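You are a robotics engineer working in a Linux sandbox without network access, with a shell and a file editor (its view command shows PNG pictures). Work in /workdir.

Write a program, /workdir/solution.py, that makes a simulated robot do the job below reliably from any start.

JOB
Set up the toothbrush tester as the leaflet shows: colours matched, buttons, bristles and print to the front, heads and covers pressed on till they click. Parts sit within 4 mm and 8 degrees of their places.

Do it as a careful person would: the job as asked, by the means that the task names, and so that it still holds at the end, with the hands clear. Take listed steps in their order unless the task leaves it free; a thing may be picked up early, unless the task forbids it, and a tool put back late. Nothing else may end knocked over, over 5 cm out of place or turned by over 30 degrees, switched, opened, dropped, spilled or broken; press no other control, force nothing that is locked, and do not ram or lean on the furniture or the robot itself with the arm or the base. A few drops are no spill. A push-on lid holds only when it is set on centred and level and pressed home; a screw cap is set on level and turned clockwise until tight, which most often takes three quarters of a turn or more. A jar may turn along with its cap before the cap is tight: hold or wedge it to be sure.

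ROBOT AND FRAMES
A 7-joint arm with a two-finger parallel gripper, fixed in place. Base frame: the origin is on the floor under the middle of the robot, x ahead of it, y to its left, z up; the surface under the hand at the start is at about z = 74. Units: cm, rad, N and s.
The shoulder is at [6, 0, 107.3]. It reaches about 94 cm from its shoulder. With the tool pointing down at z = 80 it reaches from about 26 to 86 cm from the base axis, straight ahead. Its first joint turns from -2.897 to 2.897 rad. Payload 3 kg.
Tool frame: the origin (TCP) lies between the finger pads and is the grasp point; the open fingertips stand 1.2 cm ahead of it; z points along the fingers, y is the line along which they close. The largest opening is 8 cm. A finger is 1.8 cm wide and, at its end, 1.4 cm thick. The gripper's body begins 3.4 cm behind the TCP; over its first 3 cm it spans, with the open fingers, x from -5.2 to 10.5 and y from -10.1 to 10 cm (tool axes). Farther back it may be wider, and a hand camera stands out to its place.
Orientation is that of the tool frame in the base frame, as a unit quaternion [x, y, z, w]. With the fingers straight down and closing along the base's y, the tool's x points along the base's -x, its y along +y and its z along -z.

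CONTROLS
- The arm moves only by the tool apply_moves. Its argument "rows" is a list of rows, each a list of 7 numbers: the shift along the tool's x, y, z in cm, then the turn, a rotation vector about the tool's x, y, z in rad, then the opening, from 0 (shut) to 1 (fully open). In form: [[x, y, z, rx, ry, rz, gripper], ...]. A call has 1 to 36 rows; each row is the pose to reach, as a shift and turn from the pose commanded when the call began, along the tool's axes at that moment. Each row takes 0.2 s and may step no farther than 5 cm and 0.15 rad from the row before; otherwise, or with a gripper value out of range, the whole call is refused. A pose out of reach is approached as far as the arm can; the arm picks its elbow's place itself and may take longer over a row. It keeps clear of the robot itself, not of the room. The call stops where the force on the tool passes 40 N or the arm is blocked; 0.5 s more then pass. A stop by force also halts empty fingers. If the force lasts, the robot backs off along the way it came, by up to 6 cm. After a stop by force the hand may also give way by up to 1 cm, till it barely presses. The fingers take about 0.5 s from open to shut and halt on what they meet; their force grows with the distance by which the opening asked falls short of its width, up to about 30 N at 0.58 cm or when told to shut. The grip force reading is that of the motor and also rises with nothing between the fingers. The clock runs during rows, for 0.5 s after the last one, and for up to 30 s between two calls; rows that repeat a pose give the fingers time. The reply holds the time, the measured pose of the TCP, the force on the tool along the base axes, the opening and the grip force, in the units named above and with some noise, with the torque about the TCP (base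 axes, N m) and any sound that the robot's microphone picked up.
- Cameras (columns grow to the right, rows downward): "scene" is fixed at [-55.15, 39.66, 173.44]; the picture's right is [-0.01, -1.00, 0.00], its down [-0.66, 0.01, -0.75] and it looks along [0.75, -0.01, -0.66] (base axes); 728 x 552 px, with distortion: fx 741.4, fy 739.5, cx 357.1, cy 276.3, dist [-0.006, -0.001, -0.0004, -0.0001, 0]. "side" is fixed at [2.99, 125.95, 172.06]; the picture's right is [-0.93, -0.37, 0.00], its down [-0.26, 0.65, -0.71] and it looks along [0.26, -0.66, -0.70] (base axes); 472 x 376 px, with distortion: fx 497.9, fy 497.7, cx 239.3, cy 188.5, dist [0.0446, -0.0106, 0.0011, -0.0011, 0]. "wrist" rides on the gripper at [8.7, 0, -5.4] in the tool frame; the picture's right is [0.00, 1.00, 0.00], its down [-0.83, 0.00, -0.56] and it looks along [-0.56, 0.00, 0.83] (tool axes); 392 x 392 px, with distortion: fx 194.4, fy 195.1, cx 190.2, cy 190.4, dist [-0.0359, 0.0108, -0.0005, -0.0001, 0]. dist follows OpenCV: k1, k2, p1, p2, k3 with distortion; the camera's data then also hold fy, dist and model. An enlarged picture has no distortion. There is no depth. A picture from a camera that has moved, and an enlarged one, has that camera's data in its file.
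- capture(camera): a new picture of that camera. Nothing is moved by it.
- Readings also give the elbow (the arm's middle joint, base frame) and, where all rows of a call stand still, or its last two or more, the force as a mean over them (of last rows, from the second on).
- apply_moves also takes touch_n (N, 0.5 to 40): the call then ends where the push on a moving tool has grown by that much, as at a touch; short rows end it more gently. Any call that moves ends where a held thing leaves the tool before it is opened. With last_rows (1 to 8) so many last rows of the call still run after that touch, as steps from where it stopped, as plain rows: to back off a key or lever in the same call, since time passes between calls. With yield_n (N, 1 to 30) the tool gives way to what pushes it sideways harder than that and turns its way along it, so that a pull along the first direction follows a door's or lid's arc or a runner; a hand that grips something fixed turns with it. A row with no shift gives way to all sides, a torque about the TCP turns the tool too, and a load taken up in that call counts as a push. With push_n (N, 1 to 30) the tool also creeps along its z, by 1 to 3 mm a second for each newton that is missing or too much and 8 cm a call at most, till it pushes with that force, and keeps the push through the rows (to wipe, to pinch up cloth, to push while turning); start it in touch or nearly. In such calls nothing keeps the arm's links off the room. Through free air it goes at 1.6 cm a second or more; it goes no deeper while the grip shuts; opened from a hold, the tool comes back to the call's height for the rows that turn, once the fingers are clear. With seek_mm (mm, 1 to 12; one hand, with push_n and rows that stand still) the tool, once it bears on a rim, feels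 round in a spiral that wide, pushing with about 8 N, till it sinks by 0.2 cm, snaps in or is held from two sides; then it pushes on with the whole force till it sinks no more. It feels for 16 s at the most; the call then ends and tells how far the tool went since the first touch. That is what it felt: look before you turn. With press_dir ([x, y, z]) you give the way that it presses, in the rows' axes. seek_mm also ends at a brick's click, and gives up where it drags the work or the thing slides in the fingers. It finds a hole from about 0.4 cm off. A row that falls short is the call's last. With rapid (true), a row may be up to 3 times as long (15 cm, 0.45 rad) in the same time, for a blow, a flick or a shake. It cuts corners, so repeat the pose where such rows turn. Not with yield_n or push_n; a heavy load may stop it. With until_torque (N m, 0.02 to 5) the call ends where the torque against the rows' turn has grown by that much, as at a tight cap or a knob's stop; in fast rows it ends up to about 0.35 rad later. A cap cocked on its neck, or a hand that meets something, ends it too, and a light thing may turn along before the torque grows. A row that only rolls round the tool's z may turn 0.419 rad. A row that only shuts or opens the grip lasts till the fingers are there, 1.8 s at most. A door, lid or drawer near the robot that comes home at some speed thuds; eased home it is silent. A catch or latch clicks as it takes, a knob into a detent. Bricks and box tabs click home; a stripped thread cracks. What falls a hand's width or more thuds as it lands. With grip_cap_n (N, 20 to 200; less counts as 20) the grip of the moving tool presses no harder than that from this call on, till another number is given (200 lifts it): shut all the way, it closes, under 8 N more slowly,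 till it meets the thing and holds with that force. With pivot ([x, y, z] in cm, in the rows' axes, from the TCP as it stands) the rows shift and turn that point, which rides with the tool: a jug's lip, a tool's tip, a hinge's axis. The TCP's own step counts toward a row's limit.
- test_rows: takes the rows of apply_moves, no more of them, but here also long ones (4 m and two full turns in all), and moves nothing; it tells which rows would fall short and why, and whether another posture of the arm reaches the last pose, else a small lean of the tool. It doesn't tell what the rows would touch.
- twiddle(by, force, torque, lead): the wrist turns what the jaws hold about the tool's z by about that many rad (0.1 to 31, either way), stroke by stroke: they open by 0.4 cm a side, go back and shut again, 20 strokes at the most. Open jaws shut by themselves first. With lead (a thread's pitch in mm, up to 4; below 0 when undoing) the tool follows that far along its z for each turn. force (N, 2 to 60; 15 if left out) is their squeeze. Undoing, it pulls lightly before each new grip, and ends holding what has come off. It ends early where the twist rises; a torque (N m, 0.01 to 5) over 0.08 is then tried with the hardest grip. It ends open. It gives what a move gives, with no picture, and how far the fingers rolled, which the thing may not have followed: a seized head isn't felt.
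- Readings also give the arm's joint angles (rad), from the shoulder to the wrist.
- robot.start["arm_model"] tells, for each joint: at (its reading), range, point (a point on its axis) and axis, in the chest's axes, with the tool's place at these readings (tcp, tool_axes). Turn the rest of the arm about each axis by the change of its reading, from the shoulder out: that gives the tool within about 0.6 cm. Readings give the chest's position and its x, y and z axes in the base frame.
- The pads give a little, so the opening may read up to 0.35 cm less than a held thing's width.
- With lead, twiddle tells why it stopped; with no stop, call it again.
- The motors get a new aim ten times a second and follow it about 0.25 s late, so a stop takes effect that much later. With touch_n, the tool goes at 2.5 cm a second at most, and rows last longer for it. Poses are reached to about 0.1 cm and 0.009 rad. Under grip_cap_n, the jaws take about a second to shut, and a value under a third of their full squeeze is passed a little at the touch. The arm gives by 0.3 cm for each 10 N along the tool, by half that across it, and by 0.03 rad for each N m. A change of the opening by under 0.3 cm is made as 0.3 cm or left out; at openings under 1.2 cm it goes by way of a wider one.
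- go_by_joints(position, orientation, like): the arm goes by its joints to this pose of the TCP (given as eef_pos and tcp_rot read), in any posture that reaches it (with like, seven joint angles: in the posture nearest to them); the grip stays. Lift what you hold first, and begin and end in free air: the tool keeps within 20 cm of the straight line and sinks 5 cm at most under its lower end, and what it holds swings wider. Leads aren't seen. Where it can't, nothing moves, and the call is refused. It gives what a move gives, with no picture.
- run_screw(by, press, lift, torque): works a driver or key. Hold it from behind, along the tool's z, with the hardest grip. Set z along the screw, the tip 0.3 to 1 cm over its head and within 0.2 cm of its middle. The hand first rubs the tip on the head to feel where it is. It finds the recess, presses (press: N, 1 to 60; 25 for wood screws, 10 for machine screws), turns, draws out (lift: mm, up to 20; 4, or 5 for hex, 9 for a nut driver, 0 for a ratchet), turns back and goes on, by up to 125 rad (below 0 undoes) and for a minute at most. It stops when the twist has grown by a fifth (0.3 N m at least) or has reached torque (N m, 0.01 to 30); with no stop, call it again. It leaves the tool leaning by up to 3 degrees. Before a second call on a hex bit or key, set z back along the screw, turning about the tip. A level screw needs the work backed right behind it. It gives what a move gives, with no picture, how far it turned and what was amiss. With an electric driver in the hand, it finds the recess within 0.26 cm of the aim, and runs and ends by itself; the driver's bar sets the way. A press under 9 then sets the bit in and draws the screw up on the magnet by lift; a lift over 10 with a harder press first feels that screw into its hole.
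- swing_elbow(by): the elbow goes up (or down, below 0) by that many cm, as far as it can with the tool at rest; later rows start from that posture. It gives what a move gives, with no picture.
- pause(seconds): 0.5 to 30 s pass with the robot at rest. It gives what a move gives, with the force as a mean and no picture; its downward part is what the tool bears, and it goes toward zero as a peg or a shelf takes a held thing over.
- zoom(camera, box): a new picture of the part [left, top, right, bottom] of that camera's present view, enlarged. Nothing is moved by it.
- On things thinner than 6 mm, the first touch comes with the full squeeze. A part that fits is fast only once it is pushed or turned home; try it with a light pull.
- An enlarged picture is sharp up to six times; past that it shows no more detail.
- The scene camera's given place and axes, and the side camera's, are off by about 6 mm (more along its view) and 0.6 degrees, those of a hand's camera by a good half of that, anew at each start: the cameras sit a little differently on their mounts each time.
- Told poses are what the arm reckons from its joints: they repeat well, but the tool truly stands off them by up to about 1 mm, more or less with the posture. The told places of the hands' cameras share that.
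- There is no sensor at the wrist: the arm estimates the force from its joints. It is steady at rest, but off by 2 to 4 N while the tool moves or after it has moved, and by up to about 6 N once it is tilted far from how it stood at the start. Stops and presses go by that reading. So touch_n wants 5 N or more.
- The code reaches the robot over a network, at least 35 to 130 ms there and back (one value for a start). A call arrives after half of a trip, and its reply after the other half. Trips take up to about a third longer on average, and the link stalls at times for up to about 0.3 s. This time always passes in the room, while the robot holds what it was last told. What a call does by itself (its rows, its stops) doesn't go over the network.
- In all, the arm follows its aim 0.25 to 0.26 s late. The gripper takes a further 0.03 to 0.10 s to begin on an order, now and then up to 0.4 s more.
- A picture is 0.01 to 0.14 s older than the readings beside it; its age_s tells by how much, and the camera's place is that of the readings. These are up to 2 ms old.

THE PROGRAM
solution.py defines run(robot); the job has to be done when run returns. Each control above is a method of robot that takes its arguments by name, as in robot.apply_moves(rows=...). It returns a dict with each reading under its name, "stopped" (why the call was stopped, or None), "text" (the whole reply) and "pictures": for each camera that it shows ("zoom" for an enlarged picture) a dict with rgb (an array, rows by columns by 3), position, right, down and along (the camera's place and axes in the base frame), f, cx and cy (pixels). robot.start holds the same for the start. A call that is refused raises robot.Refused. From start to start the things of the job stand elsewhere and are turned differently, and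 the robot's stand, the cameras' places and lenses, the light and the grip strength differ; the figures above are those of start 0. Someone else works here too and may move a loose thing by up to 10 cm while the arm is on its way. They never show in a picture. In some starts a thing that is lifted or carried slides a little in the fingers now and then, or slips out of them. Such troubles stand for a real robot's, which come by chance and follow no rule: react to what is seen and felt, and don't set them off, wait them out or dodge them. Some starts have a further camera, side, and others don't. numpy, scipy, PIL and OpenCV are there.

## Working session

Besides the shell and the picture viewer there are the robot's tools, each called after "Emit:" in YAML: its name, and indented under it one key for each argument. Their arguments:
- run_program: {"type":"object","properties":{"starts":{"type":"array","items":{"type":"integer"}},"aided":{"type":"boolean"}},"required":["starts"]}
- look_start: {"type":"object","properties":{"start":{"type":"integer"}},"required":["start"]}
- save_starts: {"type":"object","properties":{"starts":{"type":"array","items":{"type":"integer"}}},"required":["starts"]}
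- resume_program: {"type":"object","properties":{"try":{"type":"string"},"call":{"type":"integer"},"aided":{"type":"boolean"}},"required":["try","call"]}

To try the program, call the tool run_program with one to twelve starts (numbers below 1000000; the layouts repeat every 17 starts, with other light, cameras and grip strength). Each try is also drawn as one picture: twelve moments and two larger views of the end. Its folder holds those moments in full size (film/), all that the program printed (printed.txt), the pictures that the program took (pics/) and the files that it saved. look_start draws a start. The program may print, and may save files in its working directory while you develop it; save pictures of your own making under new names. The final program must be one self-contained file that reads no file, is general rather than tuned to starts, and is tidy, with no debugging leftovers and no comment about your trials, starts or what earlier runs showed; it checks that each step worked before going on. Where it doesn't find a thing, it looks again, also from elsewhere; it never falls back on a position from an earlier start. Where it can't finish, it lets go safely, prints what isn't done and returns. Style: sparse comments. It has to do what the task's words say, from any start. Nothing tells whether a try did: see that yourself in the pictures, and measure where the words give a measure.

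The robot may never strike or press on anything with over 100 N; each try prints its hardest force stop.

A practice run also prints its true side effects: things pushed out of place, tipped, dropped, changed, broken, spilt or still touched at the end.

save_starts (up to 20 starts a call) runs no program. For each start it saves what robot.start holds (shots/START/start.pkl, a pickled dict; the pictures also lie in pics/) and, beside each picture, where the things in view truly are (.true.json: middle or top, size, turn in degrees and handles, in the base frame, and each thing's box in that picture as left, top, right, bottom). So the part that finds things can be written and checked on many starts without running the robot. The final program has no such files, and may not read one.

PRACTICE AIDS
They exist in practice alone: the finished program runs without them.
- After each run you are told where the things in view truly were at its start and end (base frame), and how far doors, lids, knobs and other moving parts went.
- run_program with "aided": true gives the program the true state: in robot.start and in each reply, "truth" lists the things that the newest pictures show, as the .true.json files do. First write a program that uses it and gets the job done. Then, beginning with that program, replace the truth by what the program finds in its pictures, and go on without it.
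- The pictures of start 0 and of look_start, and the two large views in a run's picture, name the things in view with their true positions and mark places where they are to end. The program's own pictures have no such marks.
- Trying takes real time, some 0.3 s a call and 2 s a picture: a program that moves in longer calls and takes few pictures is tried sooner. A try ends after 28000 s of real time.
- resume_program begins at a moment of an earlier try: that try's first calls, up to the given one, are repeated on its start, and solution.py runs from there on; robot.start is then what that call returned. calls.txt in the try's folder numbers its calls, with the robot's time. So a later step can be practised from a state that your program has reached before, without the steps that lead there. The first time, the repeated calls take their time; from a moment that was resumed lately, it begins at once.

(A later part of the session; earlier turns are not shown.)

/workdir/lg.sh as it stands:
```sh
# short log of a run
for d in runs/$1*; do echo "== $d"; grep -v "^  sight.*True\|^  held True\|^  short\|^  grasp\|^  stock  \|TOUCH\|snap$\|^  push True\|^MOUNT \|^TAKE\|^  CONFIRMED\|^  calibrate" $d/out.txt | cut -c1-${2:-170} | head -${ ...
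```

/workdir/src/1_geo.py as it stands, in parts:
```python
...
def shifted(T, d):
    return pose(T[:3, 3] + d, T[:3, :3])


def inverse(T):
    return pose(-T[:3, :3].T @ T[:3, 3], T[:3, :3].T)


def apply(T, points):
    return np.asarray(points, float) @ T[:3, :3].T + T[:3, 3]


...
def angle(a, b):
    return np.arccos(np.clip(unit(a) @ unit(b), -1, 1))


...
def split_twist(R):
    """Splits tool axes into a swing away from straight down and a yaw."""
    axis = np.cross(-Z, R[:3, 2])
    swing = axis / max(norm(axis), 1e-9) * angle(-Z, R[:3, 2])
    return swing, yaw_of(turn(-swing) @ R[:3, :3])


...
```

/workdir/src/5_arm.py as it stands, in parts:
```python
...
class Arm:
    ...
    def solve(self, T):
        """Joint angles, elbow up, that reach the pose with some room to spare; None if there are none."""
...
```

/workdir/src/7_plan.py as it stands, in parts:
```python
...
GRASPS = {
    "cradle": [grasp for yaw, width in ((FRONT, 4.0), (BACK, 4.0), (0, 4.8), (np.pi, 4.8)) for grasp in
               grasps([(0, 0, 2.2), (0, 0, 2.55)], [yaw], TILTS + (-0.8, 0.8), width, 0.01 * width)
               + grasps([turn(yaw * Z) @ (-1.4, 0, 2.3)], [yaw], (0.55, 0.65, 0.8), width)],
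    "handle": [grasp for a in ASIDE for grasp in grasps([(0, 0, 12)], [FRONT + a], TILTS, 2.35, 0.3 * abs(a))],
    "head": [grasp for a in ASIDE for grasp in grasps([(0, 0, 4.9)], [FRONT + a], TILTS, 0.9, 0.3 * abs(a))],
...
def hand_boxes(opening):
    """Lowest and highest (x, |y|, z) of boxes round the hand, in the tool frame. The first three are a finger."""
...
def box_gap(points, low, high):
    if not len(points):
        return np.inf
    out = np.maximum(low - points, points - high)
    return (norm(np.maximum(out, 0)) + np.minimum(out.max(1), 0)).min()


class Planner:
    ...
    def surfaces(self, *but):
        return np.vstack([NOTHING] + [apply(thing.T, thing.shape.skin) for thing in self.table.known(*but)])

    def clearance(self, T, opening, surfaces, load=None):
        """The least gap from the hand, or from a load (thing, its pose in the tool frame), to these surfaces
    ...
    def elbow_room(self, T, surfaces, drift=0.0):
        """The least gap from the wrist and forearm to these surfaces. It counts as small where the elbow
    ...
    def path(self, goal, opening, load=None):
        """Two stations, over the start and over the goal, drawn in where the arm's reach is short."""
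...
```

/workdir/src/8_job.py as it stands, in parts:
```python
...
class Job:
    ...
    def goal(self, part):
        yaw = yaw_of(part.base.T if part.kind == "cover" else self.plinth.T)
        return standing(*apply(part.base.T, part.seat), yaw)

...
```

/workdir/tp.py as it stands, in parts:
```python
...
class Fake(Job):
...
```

Emit:
run_program:
  starts: [12,13,16,2,3,11]
  aided: true

```text
start 12: the program ran to its end; ended at 723 s after 418 calls; force stops 0; side effects: none; picture: runs/021_start12/film.png
truly, at the start (base frame, cm): brush cradle middle [8.6, 60.2, 75.6], turned -11.0 degrees; teal toothbrush handle middle [24.9, 52.3, 82.0], turned -34.0 degrees; brush cradle middle [22.6, 41.5, 75.6], turned -147.0 degrees; pink toothbrush handle middle [30.0, 48.9, 82.0], turned -34.0 degrees; brush cradle middle [33.7, 22.7, 75.6], turned 13.0 degrees; black toothbrush handle middle [19.7, 55.8, 82.0], turned -34.0 degrees; back card middle [72.0, 18.5, 81.4], turned -33.0 degrees; teal brush head middle [64.4, 7.9, 78.7], turned -56.0 degrees; teal head cover middle [53.4, 5.5, 75.0], turned -33.0 degrees; pink brush head middle [58.3, 17.0, 78.7], turned -56.0 degrees; pink head cover middle [45.2, 10.1, 75.0], turned -9.0 degrees; black brush head middle [61.4, 12.4, 78.7], turned -56.0 degrees; black head cover middle [52.4, 22.3, 75.0], turned -22.0 degrees; handle holder middle [24.9, 52.3, 75.7], turned -34.0 degrees; tester plinth middle [43.5, 36.4, 75.5], turned -45.0 degrees
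truly, at the end (base frame, cm): brush cradle middle [48.2, 30.0, 77.9], turned -45.0 degrees; teal toothbrush handle middle [37.1, 41.1, 85.9], turned -45.0 degrees; brush cradle middle [37.1, 41.1, 77.9], turned -45.0 degrees; pink toothbrush handle middle [42.7, 35.6, 85.9], turned -45.0 degrees; brush cradle middle [42.7, 35.6, 77.9], turned -45.0 degrees; black toothbrush handle middle [48.2, 30.0, 85.9], turned -45.0 degrees; back card middle [46.6, 39.5, 82.2], turned -45.0 degrees; teal brush head middle [37.0, 41.1, 95.0], turned -45.0 degrees; teal head cover middle [36.9, 40.9, 97.6], turned -45.0 degrees; pink brush head middle [42.6, 35.5, 95.0], turned -45.0 degrees; pink head cover middle [42.5, 35.4, 97.6], turned -135.0 degrees; black brush head middle [48.1, 29.9, 95.0], turned -45.0 degrees; black head cover middle [48.0, 29.8, 97.6], turned -45.0 degrees; tester plinth middle [43.5, 36.4, 75.5], turned -45.0 degrees; leaflet middle [57.6, 63.1, 87.3], turned -63.0 degrees; handle holder middle [24.9, 52.3, 75.7], turned -34.0 degrees

start 13: the program ran to its end; ended at 667 s after 397 calls; force stops 0; side effects: none; picture: runs/021_start13/film.png
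truly, at the start (base frame, cm): brush cradle middle [18.6, 55.3, 75.6], turned -180.0 degrees; teal toothbrush handle middle [41.3, 63.8, 82.0], turned -45.0 degrees; brush cradle middle [18.3, 65.6, 75.6], turned -47.0 degrees; pink toothbrush handle middle [45.7, 59.4, 82.0], turned -45.0 degrees; brush cradle middle [56.9, 53.8, 75.6], turned -109.0 degrees; black toothbrush handle middle [36.9, 68.2, 82.0], turned -45.0 degrees; back card middle [81.7, 27.2, 81.4], turned -73.0 degrees; teal brush head middle [72.4, 16.7, 78.7], turned -49.0 degrees; teal head cover middle [54.0, 12.2, 75.0], turned -79.0 degrees; pink brush head middle [65.1, 25.0, 78.7], turned -49.0 degrees; pink head cover middle [64.2, 2.7, 75.0], turned -16.0 degrees; black brush head middle [68.7, 20.9, 78.7], turned -49.0 degrees; black head cover middle [56.2, 24.3, 75.0], turned -25.0 degrees; tester plinth middle [54.1, 40.0, 75.5], turned -45.0 degrees; head holder middle [68.8, 20.9, 75.3], turned -49.0 degrees; poster holder middle [81.7, 27.2, 75.3], turned -73.0 degrees
truly, at the end (base frame, cm): brush cradle middle [58.8, 33.6, 77.9], turned -45.0 degrees; teal toothbrush handle middle [47.8, 44.6, 85.9], turned -45.0 degrees; brush cradle middle [53.3, 39.1, 77.9], turned -45.0 degrees; pink toothbrush handle middle [53.3, 39.1, 85.9], turned -45.0 degrees; brush cradle middle [47.8, 44.6, 77.9], turned 135.0 degrees; black toothbrush handle middle [58.8, 33.6, 85.9], turned -45.0 degrees; back card middle [57.5, 43.4, 82.2], turned -45.0 degrees; teal brush head middle [47.7, 44.5, 95.0], turned -45.0 degrees; teal head cover middle [47.6, 44.4, 97.6], turned 135.0 degrees; pink brush head middle [53.2, 39.0, 95.0], turned -45.0 degrees; pink head cover middle [53.1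, 38.9, 97.6], turned -46.0 degrees; black brush head middle [58.8, 33.5, 95.0], turned -45.0 degrees; black head cover middle [58.6, 33.4, 97.6], turned -45.0 degrees; tester plinth middle [54.1, 40.0, 75.5], turned -45.0 degrees; leaflet middle [76.6, 64.6, 87.3], turned -41.0 degrees; handle holder middle [41.3, 63.8, 75.7], turned -45.0 degrees

start 16: the program ran to its end; ended at 644 s after 375 calls; force stops 0; side effects: none; picture: runs/021_start16/film.png
truly, at the start (base frame, cm): brush cradle middle [21.7, 56.8, 75.6], turned -38.0 degrees; teal toothbrush handle middle [32.6, 61.2, 82.0], turned -39.0 degrees; brush cradle middle [57.8, 52.1, 75.6], turned 178.0 degrees; pink toothbrush handle middle [37.4, 57.3, 82.0], turned -39.0 degrees; brush cradle middle [37.6, 35.4, 75.6], turned 85.0 degrees; black toothbrush handle middle [27.7, 65.0, 82.0], turned -39.0 degrees; back card middle [78.1, 34.9, 81.4], turned -42.0 degrees; teal brush head middle [72.3, 16.9, 78.7], turned -28.0 degrees; teal head cover middle [53.8, 24.7, 75.0], turned -90.0 degrees; pink brush head middle [62.7, 22.2, 78.7], turned -28.0 degrees; pink head cover middle [62.0, 12.6, 75.0], turned -71.0 degrees; black brush head middle [67.5, 19.5, 78.7], turned -28.0 degrees; black head cover middle [43.2, 24.8, 75.0], turned -18.0 degrees; head holder middle [67.6, 19.7, 75.3], turned -28.0 degrees
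truly, at the end (base frame, cm): brush cradle middle [55.2, 37.2, 77.9], turned -45.0 degrees; teal toothbrush handle middle [44.2, 48.2, 85.9], turned -45.0 degrees; brush cradle middle [44.2, 48.2, 77.9], turned 135.0 degrees; pink toothbrush handle middle [49.7, 42.7, 85.9], turned -46.0 degrees; brush cradle middle [49.7, 42.7, 77.9], turned 135.0 degrees; black toothbrush handle middle [55.2, 37.2, 85.9], turned -45.0 degrees; back card middle [54.0, 46.9, 82.2], turned -45.0 degrees; teal brush head middle [44.1, 48.2, 95.0], turned -45.0 degrees; teal head cover middle [44.0, 48.0, 97.6], turned -135.0 degrees; pink brush head middle [49.6, 42.6, 95.0], turned -45.0 degrees; pink head cover middle [49.5, 42.5, 97.6], turned -45.0 degrees; black brush head middle [55.1, 37.1, 95.0], turned -45.0 degrees; black head cover middle [55.0, 37.0, 97.6], turned -45.0 degrees; tester plinth middle [50.6, 43.5, 75.5], turned -45.0 degrees; leaflet middle [79.3, 61.0, 87.3], turned -42.0 degrees; poster holder middle [78.1, 34.9, 75.3], turned -42.0 degrees

start 2: the program ran to its end; ended at 659 s after 399 calls; force stops 0; side effects: none; picture: runs/021_start2/film.png
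truly, at the start (base frame, cm): brush cradle middle [30.2, 21.1, 75.6], turned -73.0 degrees; teal toothbrush handle middle [16.2, 48.9, 82.0], turned -43.0 degrees; brush cradle middle [15.3, 39.0, 75.6], turned -44.0 degrees; pink toothbrush handle middle [20.7, 44.7, 82.0], turned -43.0 degrees; brush cradle middle [30.8, 60.2, 75.6], turned 50.0 degrees; black toothbrush handle middle [11.6, 53.1, 82.0], turned -43.0 degrees; back card middle [71.0, 19.3, 81.4], turned -37.0 degrees; teal brush head middle [56.5, 4.5, 78.7], turned -48.0 degrees; teal head cover middle [45.7, 2.5, 75.0], turned -43.0 degrees; pink brush head middle [49.1, 12.7, 78.7], turned -48.0 degrees; pink head cover middle [56.7, 13.6, 75.0], turned -10.0 degrees; black brush head middle [52.8, 8.6, 78.7], turned -48.0 degrees; black head cover middle [38.4, 6.6, 75.0], turned -34.0 degrees; tester plinth middle [40.0, 32.9, 75.5], turned -45.0 degrees; head holder middle [52.9, 8.7, 75.3], turned -48.0 degrees; poster holder middle [71.0, 19.3, 75.3], turned -37.0 degrees
truly, at the end (base frame, cm): brush cradle middle [39.1, 32.0, 77.9], turned -45.0 degrees; teal toothbrush handle middle [33.5, 37.5, 85.9], turned -45.0 degrees; brush cradle middle [44.6, 26.5, 77.9], turned -45.0 degrees; pink toothbrush handle middle [39.2, 32.0, 85.9], turned -45.0 degrees; brush cradle middle [33.5, 37.5, 77.9], turned 135.0 degrees; black toothbrush handle middle [44.6, 26.5, 85.9], turned -45.0 degrees; back card middle [43.4, 36.3, 82.2], turned -45.0 degrees; teal brush head middle [33.4, 37.5, 95.0], turned -45.0 degrees; teal head cover middle [33.3, 37.3, 97.6], turned -135.0 degrees; pink brush head middle [39.1, 32.0, 95.0], turned -44.0 degrees; pink head cover middle [39.0, 31.8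, 97.6], turned -134.0 degrees; black brush head middle [44.5, 26.4, 95.0], turned -45.0 degrees; black head cover middle [44.4, 26.3, 97.6], turned -45.0 degrees; tester plinth middle [40.0, 32.9, 75.5], turned -45.0 degrees; leaflet middle [54.5, 63.6, 87.3], turned -36.0 degrees; head holder middle [52.9, 8.7, 75.3], turned -48.0 degrees

start 3: the program ran to its end; ended at 637 s after 384 calls; force stops 0; side effects: none; picture: runs/021_start3/film.png
truly, at the start (base frame, cm): brush cradle middle [21.1, 67.0, 75.6], turned -18.0 degrees; teal toothbrush handle middle [10.1, 61.7, 82.0], turned -31.0 degrees; brush cradle middle [12.5, 36.1, 75.6], turned 62.0 degrees; pink toothbrush handle middle [15.4, 58.6, 82.0], turned -31.0 degrees; brush cradle middle [41.9, 49.3, 75.6], turned 150.0 degrees; black toothbrush handle middle [4.8, 64.9, 82.0], turned -31.0 degrees; back card middle [58.1, 28.9, 81.4], turned -18.0 degrees; teal brush head middle [54.8, 13.8, 78.7], turned -46.0 degrees; teal head cover middle [40.8, 10.8, 75.0], turned 145.0 degrees; pink brush head middle [47.1, 21.8, 78.7], turned -46.0 degrees; pink head cover middle [44.5, 4.1, 75.0], turned -24.0 degrees; black brush head middle [50.9, 17.8, 78.7], turned -46.0 degrees; black head cover middle [40.0, 17.6, 75.0], turned -65.0 degrees; head holder middle [51.0, 17.9, 75.3], turned -46.0 degrees; poster holder middle [58.1, 28.9, 75.3], turned -18.0 degrees; tester plinth middle [32.9, 40.0, 75.5], turned -45.0 degrees
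truly, at the end (base frame, cm): brush cradle middle [32.0, 39.2, 77.9], turned 135.0 degrees; teal toothbrush handle middle [26.5, 44.7, 85.9], turned -45.0 degrees; brush cradle middle [37.5, 33.7, 77.9], turned -45.0 degrees; pink toothbrush handle middle [32.0, 39.2, 85.9], turned -45.0 degrees; brush cradle middle [26.5, 44.7, 77.9], turned 135.0 degrees; black toothbrush handle middle [37.5, 33.6, 85.9], turned -45.0 degrees; back card middle [36.3, 43.4, 82.2], turned -45.0 degrees; teal brush head middle [26.4, 44.6, 95.0], turned -45.0 degrees; teal head cover middle [26.3, 44.5, 97.6], turned 135.0 degrees; pink brush head middle [31.9, 39.1, 95.0], turned -45.0 degrees; pink head cover middle [31.8, 39.0, 97.6], turned -46.0 degrees; black brush head middle [37.4, 33.6, 95.0], turned -45.0 degrees; black head cover middle [37.3, 33.4, 97.6], turned 136.0 degrees; tester plinth middle [32.9, 40.0, 75.5], turned -45.0 degrees; leaflet middle [46.4, 67.4, 87.3], turned -46.0 degrees; poster holder middle [58.1, 28.9, 75.3], turned -18.0 degrees

start 11: the program ran to its end; ended at 666 s after 391 calls; force stops 0; side effects: none; picture: runs/021_start11/film.png
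truly, at the start (base frame, cm): brush cradle middle [4.9, 63.4, 75.6], turned -144.0 degrees; teal toothbrush handle middle [28.7, 66.2, 82.0], turned -15.0 degrees; brush cradle middle [35.9, 25.1, 75.6], turned 38.0 degrees; pink toothbrush handle middle [34.7, 64.6, 82.0], turned -15.0 degrees; brush cradle middle [16.1, 58.5, 75.6], turned 137.0 degrees; black toothbrush handle middle [22.7, 67.7, 82.0], turned -15.0 degrees; back card middle [70.7, 28.4, 81.4], turned -41.0 degrees; teal brush head middle [64.4, 14.6, 78.7], turned -53.0 degrees; teal head cover middle [51.3, 12.9, 75.0], turned -109.0 degrees; pink brush head middle [57.8, 23.4, 78.7], turned -53.0 degrees; pink head cover middle [54.9, 6.8, 75.0], turned -59.0 degrees; black brush head middle [61.1, 19.0, 78.7], turned -53.0 degrees; black head cover middle [50.8, 26.8, 75.0], turned -77.0 degrees; tester plinth middle [40.0, 40.0, 75.5], turned -45.0 degrees
truly, at the end (base frame, cm): brush cradle middle [44.7, 33.6, 77.9], turned 135.0 degrees; teal toothbrush handle middle [33.6, 44.6, 85.9], turned -45.0 degrees; brush cradle middle [33.6, 44.6, 77.9], turned 135.0 degrees; pink toothbrush handle middle [39.2, 39.1, 85.9], turned -45.0 degrees; brush cradle middle [39.2, 39.1, 77.9], turned 135.0 degrees; black toothbrush handle middle [44.6, 33.6, 85.9], turned -45.0 degrees; back card middle [43.4, 43.4, 82.2], turned -45.0 degrees; teal brush head middle [33.5, 44.5, 95.0], turned -45.0 degrees; teal head cover middle [33.4, 44.4, 97.6], turned -135.0 degrees; pink brush head middle [39.1, 39.0, 95.0], turned -45.0 degrees; pink head cover middle [39.0, 38.9, 97.6], turned 135.0 degrees; black brush head middle [44.6, 33.6, 95.0], turned -45.0 degrees; black head cover middle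 [44.4, 33.4, 97.6], turned 46.0 degrees; tester plinth middle [40.0, 40.0, 75.5], turned -45.0 degrees; leaflet middle [63.5, 64.2, 87.3], turned -33.0 degrees; handle holder middle [28.7, 66.2, 75.7], turned -15.0 degrees
```

```bash
cd /workdir; sh lg.sh 021 200 45
```

```text
== runs/021_start11
  limbs gap 3.0 dev 0.1 q [ 0.51  0.55 -0.02  2.22  1.17  0.54  0.76]
  examined err [ 0.03 -0.05 -0.  ] yaw -0.1 tilt 0.1/0 up [ 0. -0.  1.] share 1.00 v106
SET_DOWN card call 352 t 583.5
REGRIP card call 359 t 605.8
MOUNT_CARD card call 364 t 614.3
  held False op 0.32 slip [-0.03  0.04 -0.05] [ 0.06 -0.01  0.09] err [-0.03  0.02  0.06] yaw 0.1 tilt 7.5/7 share 0.89 v113
the tester is set up
END calls 391 t 666.1 done 13
== runs/021_start12
  stock pink cover err [-0.52  0.47  0.05] yaw -40.4 tilt 0.0/0 share 1.00 v5
  limbs gap 11.8 dev 2.0 q [0.93 0.44 0.21 2.4  0.08 0.53 0.48]
  limbs gap 21.7 dev 1.4 q [ 0.86  0.29 -0.17  2.71 -0.59  0.31 -0.53]
  limbs gap 8.9 dev 1.2 q [ 1.43  0.67  0.09  1.98 -0.12  0.49  1.8 ]
  limbs gap 5.1 dev 1.4 q [ 0.45  0.48 -0.13  2.2   0.13  0.46 -0.35]
  examined err [-0.04 -0.08 -0.05] yaw -1.7 tilt 4.1/0 up [ 0.   -0.07  1.  ] share 0.70 v99
FREE black cover call 327 t 535.0
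DRAG black cover call 327 t 535.0
   !! black head cover [52.4, 22.3, 75.1] -22.0 -> [49.4, 19.3, 75.1] -22.0 tilt 0
  examined err [-0.   -0.07  0.02] yaw -0.7 tilt 0.5/0 up [0.01 0.01 1.  ] share 0.79 v102
  examined err [-0.03 -0.08 -0.1 ] yaw -0.7 tilt 0.3/0 up [ 0.01 -0.    1.  ] share 1.00 v112
SET_DOWN card call 380 t 643.0
REGRIP card call 387 t 662.9
MOUNT_CARD card call 392 t 671.2
the tester is set up
END calls 418 t 723.1 done 13
== runs/021_start13
  examined err [-0.02 -0.05 -0.14] yaw -0.0 tilt 0.1/0 up [0. 0. 1.] share 0.99 v105
   !! poster holder [81.7, 27.2, 75.3] -73.0 -> [80.0, 26.7, 75.4] -74.0 tilt 2
SET_DOWN card call 351 t 571.4
REGRIP card call 357 t 591.0
SET_DOWN card call 362 t 599.0
REGRIP card call 367 t 609.8
MOUNT_CARD card call 372 t 616.9
the tester is set up
END calls 397 t 667.0 done 13
== runs/021_start16
  examined err [-0.07  0.01  0.02] yaw 0.3 tilt 0.1/0 up [0. 0. 1.] share 0.95 v105
SET_DOWN card call 340 t 564.4
REGRIP card call 346 t 585.9
  limbs gap 27.9 dev 1.5 q [ 1.36  0.77  0.24  1.5  -0.54  1.7  -0.34]
MOUNT_CARD card call 351 t 594.5
the tester is set up
END calls 375 t 643.6 done 13
== runs/021_start2
  limbs gap 10.8 dev 1.6 q [ 0.26  0.41 -0.15  2.35  0.15  0.39 -0.74]
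  examined err [0.12 0.07 0.  ] yaw -0.1 tilt 0.3/0 up [0. 0. 1.] share 1.00 v105
SET_DOWN card call 362 t 586.8
REGRIP card call 368 t 603.0
  limbs gap 5.7 dev 1.7 q [ 0.51  0.62  0.36  1.86  0.73  1.06 -2.28]
MOUNT_CARD card call 373 t 611.5
the tester is set up
END calls 399 t 659.2 done 13
== runs/021_start3
  limbs gap 2.6 dev 0.3 q [ 1.37  0.85 -0.03  1.6   0.03  0.68 -3.08]
  limbs gap 20.7 dev 1.3 q [ 1.16  0.31  0.18  2.65 -0.9   0.39 -0.43]
  limbs gap 11.6 dev 1.7 q [ 0.46  0.41 -0.16  2.35  0.16  0.39 -0.61]
  examined err [-0.02 -0.06  0.  ] yaw -0.1 tilt 0.1/0 up [-0. -0.  1.] share 1.00 v104
MOUNT_CARD card call 359 t 592.4
the tester is set up
END calls 384 t 636.5 done 13
```

```bash
cd /workdir; sed -n '/TAKE card/,$p' runs/021_start13/out.txt | cut -c1-200; cat > /tmp/d13.py <<'E'
import sys; sys.path.insert(0,'/workdir')
from tp import *
for n in (13,0,16,3,12):
    j=Fake(n); a=j.arm; t=j.table; P=j.planner
    for p in t.parts[:12]: p.T=j.goal(p); p.done=True
    c=t.parts[12]; S=P.surfaces(c); G=j.goal(c)
    print(n)
    for g in GRASPS['card']:
        tool=g.tool(G); own=apply(inverse(g.T),c.shape.skin)
        o=min(box_gap(np.c_[own[:,0],abs(own[:,1]),own[:,2]],*b) for b in hand_boxes(2.1)[3:])
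        h=min(P.clearance(shifted(tool,r*Z),2.1,S) for r in (0,1.5,3.5,6))
        if h>-0.3 and o>-0.3: print('  x %.0f yaw %.1f tilt %.2f own %.2f hand %.2f arm %.2f'%(g.T[0,3],split_twist(g.T)[1],angle(g.T[:3,2],-Z),o,h,min(P.elbow_room(shifted(tool,r*Z),S) for r in (0,6))),a.solve(tool))
E
OMP_NUM_THREADS=1 python /tmp/d13.py
```

```text
TAKE card call 334 t 535.3
  examined err [-0.02 -0.05 -0.14] yaw -0.0 tilt 0.1/0 up [0. 0. 1.] share 0.99 v105
  sight card True err [-0.08  0.26 -0.14] yaw -0.1 tilt 0.1/0 share 0.97 v106
   !! poster holder [81.7, 27.2, 75.3] -73.0 -> [80.0, 26.7, 75.4] -74.0 tilt 2
  grasp [ 9.1   0.   13.04] yaw 0 lean 0.00 opening 0.3 share 0.99 v106
  held True op 0.3 slip [ 0.13 -0.01  0.06] [0.07 0.24 0.03] err [-0.02  0.13 -0.28] yaw 0.2 tilt 1.1/1 share 0.98 v107
SET_DOWN card call 351 t 571.4
  held True op 0.3 slip [ 0.16 -0.02  0.07] [0.01 0.29 0.  ] err [-0.06  0.04 -0.23] yaw -0.0 tilt 0.1/0 share 1.00 v108
   [357] {'touch_n': 7} z 86.97 F [-0.8, -0.4, 2.7] op 0.3 in row 18: TOUCH 
REGRIP card call 357 t 591.0
  held True op 0.3 slip [ 0.08 -0.03 -0.08] [ 0.1   0.15 -0.02] err [-0.07  0.05 -0.03] yaw -0.3 tilt 0.3/0 share 1.00 v109
SET_DOWN card call 362 t 599.0
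  held True op 0.3 slip [ 0.08 -0.03 -0.09] [ 0.09  0.16 -0.08] err [-0.07 -0.   -0.01] yaw 0.0 tilt 0.1/0 share 0.98 v110
   [367] {'touch_n': 7} z 87.0 F [-1.1, 0.4, 1.3] op 0.3 in row 17: TOUCH 
REGRIP card call 367 t 609.8
  held True op 0.3 slip [ 0.01 -0.02  0.03] [ 0.13 -0.01 -0.13] err [-0.04  0.   -0.04] yaw 0.0 tilt 0.2/0 share 0.98 v111
MOUNT_CARD card call 372 t 616.9
  held True op 0.3 slip [ 0.03 -0.03  0.03] [-0.03  0.03 -0.01] err [ 0.05  0.03 -0.07] yaw 0.1 tilt 7.5/7 share 0.95 v112
  sight plinth True err [ 0.03 -0.12  0.08] yaw -0.2 tilt 0.0/0 share 0.93 v113
  held True op 0.3 slip [ 0.03 -0.04  0.03] [ 0.11  0.02 -0.02] err [-0.05  0.01 -0.03] yaw -0.4 tilt 7.4/7 share 1.00 v114
  sight plinth True err [ 0.03 -0.05  0.06] yaw 0.1 tilt 0.0/0 share 0.88 v115
   [386] {'touch_n': 7} z 88.2 F [0.0, -0.9, 1.1] op 0.3 in row 12: TOUCH 
  CONFIRMED card err [-0.   -0.09 -0.1 ] yaw 0.1 tilt 2.2/2 share 0.99 v118
the tester is set up
END calls 397 t 667.0 done 13
13
  x -9 yaw 3.1 tilt 0.85 own 1.99 hand 0.65 arm -1.00 None
  x -9 yaw 3.1 tilt 0.95 own 2.00 hand 1.12 arm -1.00 None
  x -9 yaw 3.1 tilt 1.05 own 2.04 hand 1.60 arm -1.00 None
  x -9 yaw 3.1 tilt 1.20 own 2.11 hand 2.01 arm -1.00 None
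  x -9 yaw 0.0 tilt 0.85 own 1.99 hand 0.65 arm 9.34 [ 1.032  0.747  0.     1.534 -0.866  1.274 -0.877]
  x -9 yaw 0.0 tilt 0.95 own 2.00 hand 1.12 arm 9.09 [ 1.056  0.785  0.     1.498 -0.932  1.353 -0.844]
  x -9 yaw 0.0 tilt 1.05 own 2.04 hand 1.60 arm 8.79 [ 1.078  0.825  0.     1.462 -0.995  1.433 -0.817]
  x -9 yaw 0.0 tilt 1.20 own 2.11 hand 2.01 arm 8.34 [ 1.109  0.891  0.     1.405 -1.084  1.552 -0.789]
  x 9 yaw 0.0 tilt 0.85 own 1.99 hand 0.65 arm 7.52 [ 0.371  0.874  0.     1.303  0.766  1.442 -2.281]
  x 9 yaw 0.0 tilt 0.95 own 2.00 hand 1.12 arm 7.05 [ 0.348  0.924  0.     1.244  0.83   1.528 -2.294]
  x 9 yaw 0.0 tilt 1.05 own 2.04 hand 1.60 arm 6.57 [ 0.327  0.978  0.     1.184  0.892  1.612 -2.301]
  x 9 yaw 0.0 tilt 1.20 own 2.11 hand 2.01 arm 5.82 [ 0.299  1.064  0.     1.09   0.989  1.735 -2.297]
  x 9 yaw 3.1 tilt 0.85 own 1.99 hand 0.65 arm 7.53 [0.371 0.874 0.    1.304 0.766 1.442 0.861]
  x 9 yaw 3.1 tilt 0.95 own 2.00 hand 1.12 arm 7.06 [0.348 0.924 0.    1.245 0.83  1.528 0.847]
  x 9 yaw 3.1 tilt 1.05 own 2.04 hand 1.60 arm 6.58 [0.327 0.977 0.    1.185 0.892 1.612 0.841]
  x 9 yaw 3.1 tilt 1.20 own 2.11 hand 2.01 arm 5.83 [0.299 1.064 0.    1.091 0.988 1.735 0.844]
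0
  x -9 yaw 3.1 tilt 0.85 own 1.99 hand 0.65 arm -1.00 None
  x -9 yaw 3.1 tilt 0.95 own 2.00 hand 1.12 arm -1.00 None
  x -9 yaw 3.1 tilt 1.05 own 2.04 hand 1.60 arm -1.00 None
  x -9 yaw 3.1 tilt 1.20 own 2.11 hand 2.01 arm -1.00 None
  x -9 yaw 0.0 tilt 0.85 own 1.99 hand 0.65 arm 9.18 [ 1.229  0.585  0.     1.797 -0.778  1.311 -0.699]
  x -9 yaw 0.0 tilt 0.95 own 2.00 hand 1.12 arm 10.06 [ 1.255  0.628  0.     1.754 -0.827  1.401 -0.672]
  x -9 yaw 0.0 tilt 1.05 own 2.04 hand 1.60 arm 10.79 [ 1.279  0.674  0.     1.712 -0.873  1.489 -0.652]
  x -9 yaw 0.0 tilt 1.20 own 2.11 hand 2.01 arm 10.23 [ 1.311  0.75   0.     1.642 -0.94   1.624 -0.632]
  x 9 yaw 0.0 tilt 0.85 own 1.99 hand 0.65 arm 9.16 [ 0.483  0.506  0.     1.937  0.877  1.2   -2.423]
  x 9 yaw 0.0 tilt 0.95 own 2.00 hand 1.12 arm 10.00 [ 0.455  0.545  0.     1.903  0.929  1.288 -2.461]
  x 9 yaw 0.0 tilt 1.05 own 2.04 hand 1.60 arm 10.24 [ 0.429  0.586  0.     1.869  0.976  1.376 -2.492]
  x 9 yaw 0.0 tilt 1.20 own 2.11 hand 2.01 arm 9.59 [ 0.394  0.654  0.     1.817  1.041  1.508 -2.528]
  x 9 yaw 3.1 tilt 0.85 own 1.99 hand 0.65 arm 9.16 [0.483 0.506 0.    1.938 0.877 1.2   0.719]
  x 9 yaw 3.1 tilt 0.95 own 2.00 hand 1.12 arm 10.00 [0.455 0.544 0.    1.904 0.929 1.288 0.681]
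  x 9 yaw 3.1 tilt 1.05 own 2.04 hand 1.60 arm 10.24 [0.429 0.586 0.    1.87  0.976 1.376 0.65 ]
  x 9 yaw 3.1 tilt 1.20 own 2.11 hand 2.01 arm 9.59 [0.394 0.654 0.    1.817 1.041 1.508 0.613]
16
  x -9 yaw 3.1 tilt 0.85 own 1.99 hand 0.65 arm -1.00 None
  x -9 yaw 3.1 tilt 0.95 own 2.00 hand 1.12 arm -1.00 None
  x -9 yaw 3.1 tilt 1.05 own 2.04 hand 1.60 arm -1.00 None
  x -9 yaw 3.1 tilt 1.20 own 2.11 hand 2.01 arm -1.00 None
  x -9 yaw 0.0 tilt 0.85 own 1.99 hand 0.65 arm 8.74 [ 1.106  0.79   0.     1.455 -0.821  1.342 -0.866]
  x -9 yaw 0.0 tilt 0.95 own 2.00 hand 1.12 arm 8.42 [ 1.13   0.83   0.     1.415 -0.884  1.421 -0.84 ]
  x -9 yaw 0.0 tilt 1.05 own 2.04 hand 1.60 arm 8.04 [ 1.152  0.876  0.     1.367 -0.947  1.504 -0.821]
  x -9 yaw 0.0 tilt 1.20 own 2.11 hand 2.01 arm 7.48 [ 1.181  0.949  0.     1.298 -1.038  1.624 -0.805]
  x 9 yaw 0.0 tilt 0.85 own 1.99 hand 0.65 arm 8.49 [ 0.442  0.807  0.     1.424  0.808  1.364 -2.279]
  x 9 yaw 0.0 tilt 0.95 own 2.00 hand 1.12 arm 8.12 [ 0.418  0.85   0.     1.378  0.871  1.446 -2.301]
  x 9 yaw 0.0 tilt 1.05 own 2.04 hand 1.60 arm 7.74 [ 0.397  0.896  0.     1.33   0.933  1.528 -2.318]
  x 9 yaw 0.0 tilt 1.20 own 2.11 hand 2.01 arm 7.16 [ 0.367  0.972  0.     1.257  1.025  1.649 -2.33 ]
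  x 9 yaw 3.1 tilt 0.85 own 1.99 hand 0.65 arm 8.50 [0.442 0.807 0.    1.424 0.808 1.364 0.863]
  x 9 yaw 3.1 tilt 0.95 own 2.00 hand 1.12 arm 8.12 [0.418 0.85  0.    1.378 0.871 1.446 0.84 ]
  x 9 yaw 3.1 tilt 1.05 own 2.04 hand 1.60 arm 7.75 [0.397 0.896 0.    1.331 0.933 1.528 0.824]
  x 9 yaw 3.1 tilt 1.20 own 2.11 hand 2.01 arm 7.16 [0.367 0.971 0.    1.257 1.025 1.649 0.812]
3
  x -9 yaw 3.1 tilt 0.85 own 1.99 hand 0.65 arm -1.00 None
  x -9 yaw 3.1 tilt 0.95 own 2.00 hand 1.12 arm -1.00 None
  x -9 yaw 3.1 tilt 1.05 own 2.04 hand 1.60 arm -1.00 None
  x -9 yaw 3.1 tilt 1.20 own 2.11 hand 2.01 arm -1.00 None
  x -9 yaw 0.0 tilt 0.85 own 1.99 hand 0.65 arm 9.17 [ 1.341  0.537  0.     1.871 -0.714  1.344 -0.623]
  x -9 yaw 0.0 tilt 0.95 own 2.00 hand 1.12 arm 10.04 [ 1.367  0.584  0.     1.822 -0.755  1.438 -0.601]
  x -9 yaw 0.0 tilt 1.05 own 2.04 hand 1.60 arm 10.97 [ 1.39   0.634  0.     1.774 -0.795  1.531 -0.584]
  x -9 yaw 0.0 tilt 1.20 own 2.11 hand 2.01 arm 10.69 [ 1.422  0.714  0.     1.698 -0.853  1.67  -0.569]
  x 9 yaw 0.0 tilt 0.85 own 1.99 hand 0.65 arm 9.18 [ 0.558  0.365  0.     2.169  0.957  1.109 -2.472]
  x 9 yaw 0.0 tilt 0.95 own 2.00 hand 1.12 arm 9.96 [ 0.526  0.402  0.     2.141  1.004  1.199 -2.518]
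  x 9 yaw 0.0 tilt 1.05 own 2.04 hand 1.60 arm 9.54 [ 0.495  0.443  0.     2.113  1.046  1.289 -2.558]
  x 9 yaw 0.0 tilt 1.20 own 2.11 hand 2.01 arm 9.01 [ 0.454  0.51   0.     2.068  1.099  1.425 -2.607]
  x 9 yaw 3.1 tilt 0.85 own 1.99 hand 0.65 arm 9.18 [0.558 0.365 0.    2.169 0.957 1.109 0.67 ]
  x 9 yaw 3.1 tilt 0.95 own 2.00 hand 1.12 arm 9.96 [0.526 0.402 0.    2.141 1.004 1.199 0.624]
  x 9 yaw 3.1 tilt 1.05 own 2.04 hand 1.60 arm 9.54 [0.495 0.443 0.    2.112 1.046 1.289 0.584]
  x 9 yaw 3.1 tilt 1.20 own 2.11 hand 2.01 arm 9.01 [0.454 0.51  0.    2.068 1.099 1.425 0.535]
12
  x -9 yaw 3.1 tilt 0.85 own 1.99 hand 0.65 arm -1.00 None
  x -9 yaw 3.1 tilt 0.95 own 2.00 hand 1.12 arm -1.00 None
  x -9 yaw 3.1 tilt 1.05 own 2.04 hand 1.60 arm -1.00 None
  x -9 yaw 3.1 tilt 1.20 own 2.11 hand 2.01 arm -1.00 None
  x -9 yaw 0.0 tilt 0.85 own 1.99 hand 0.65 arm 9.20 [ 1.148  0.533  0.     1.889 -0.835  1.244 -0.709]
  x -9 yaw 0.0 tilt 0.95 own 2.00 hand 1.12 arm 10.09 [ 1.175  0.572  0.     1.853 -0.885  1.331 -0.675]
  x -9 yaw 0.0 tilt 1.05 own 2.04 hand 1.60 arm 10.68 [ 1.2    0.617  0.     1.813 -0.932  1.421 -0.649]
  x -9 yaw 0.0 tilt 1.20 own 2.11 hand 2.01 arm 10.03 [ 1.234  0.688  0.     1.755 -0.997  1.553 -0.618]
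  x 9 yaw 0.0 tilt 0.85 own 1.99 hand 0.65 arm 9.19 [ 0.397  0.547  0.     1.864  0.818  1.264 -2.437]
  x 9 yaw 0.0 tilt 0.95 own 2.00 hand 1.12 arm 10.03 [ 0.37   0.588  0.     1.825  0.867  1.352 -2.468]
  x 9 yaw 0.0 tilt 1.05 own 2.04 hand 1.60 arm 10.87 [ 0.346  0.633  0.     1.784  0.913  1.442 -2.493]
  x 9 yaw 0.0 tilt 1.20 own 2.11 hand 2.01 arm 10.21 [ 0.312  0.705  0.     1.723  0.979  1.575 -2.52 ]
  x 9 yaw 3.1 tilt 0.85 own 1.99 hand 0.65 arm 9.19 [0.397 0.547 0.    1.864 0.818 1.264 0.705]
  x 9 yaw 3.1 tilt 0.95 own 2.00 hand 1.12 arm 10.03 [0.37  0.588 0.    1.826 0.867 1.352 0.674]
  x 9 yaw 3.1 tilt 1.05 own 2.04 hand 1.60 arm 10.87 [0.346 0.633 0.    1.784 0.913 1.442 0.649]
  x 9 yaw 3.1 tilt 1.20 own 2.11 hand 2.01 arm 10.21 [0.312 0.705 0.    1.724 0.979 1.574 0.621]
```

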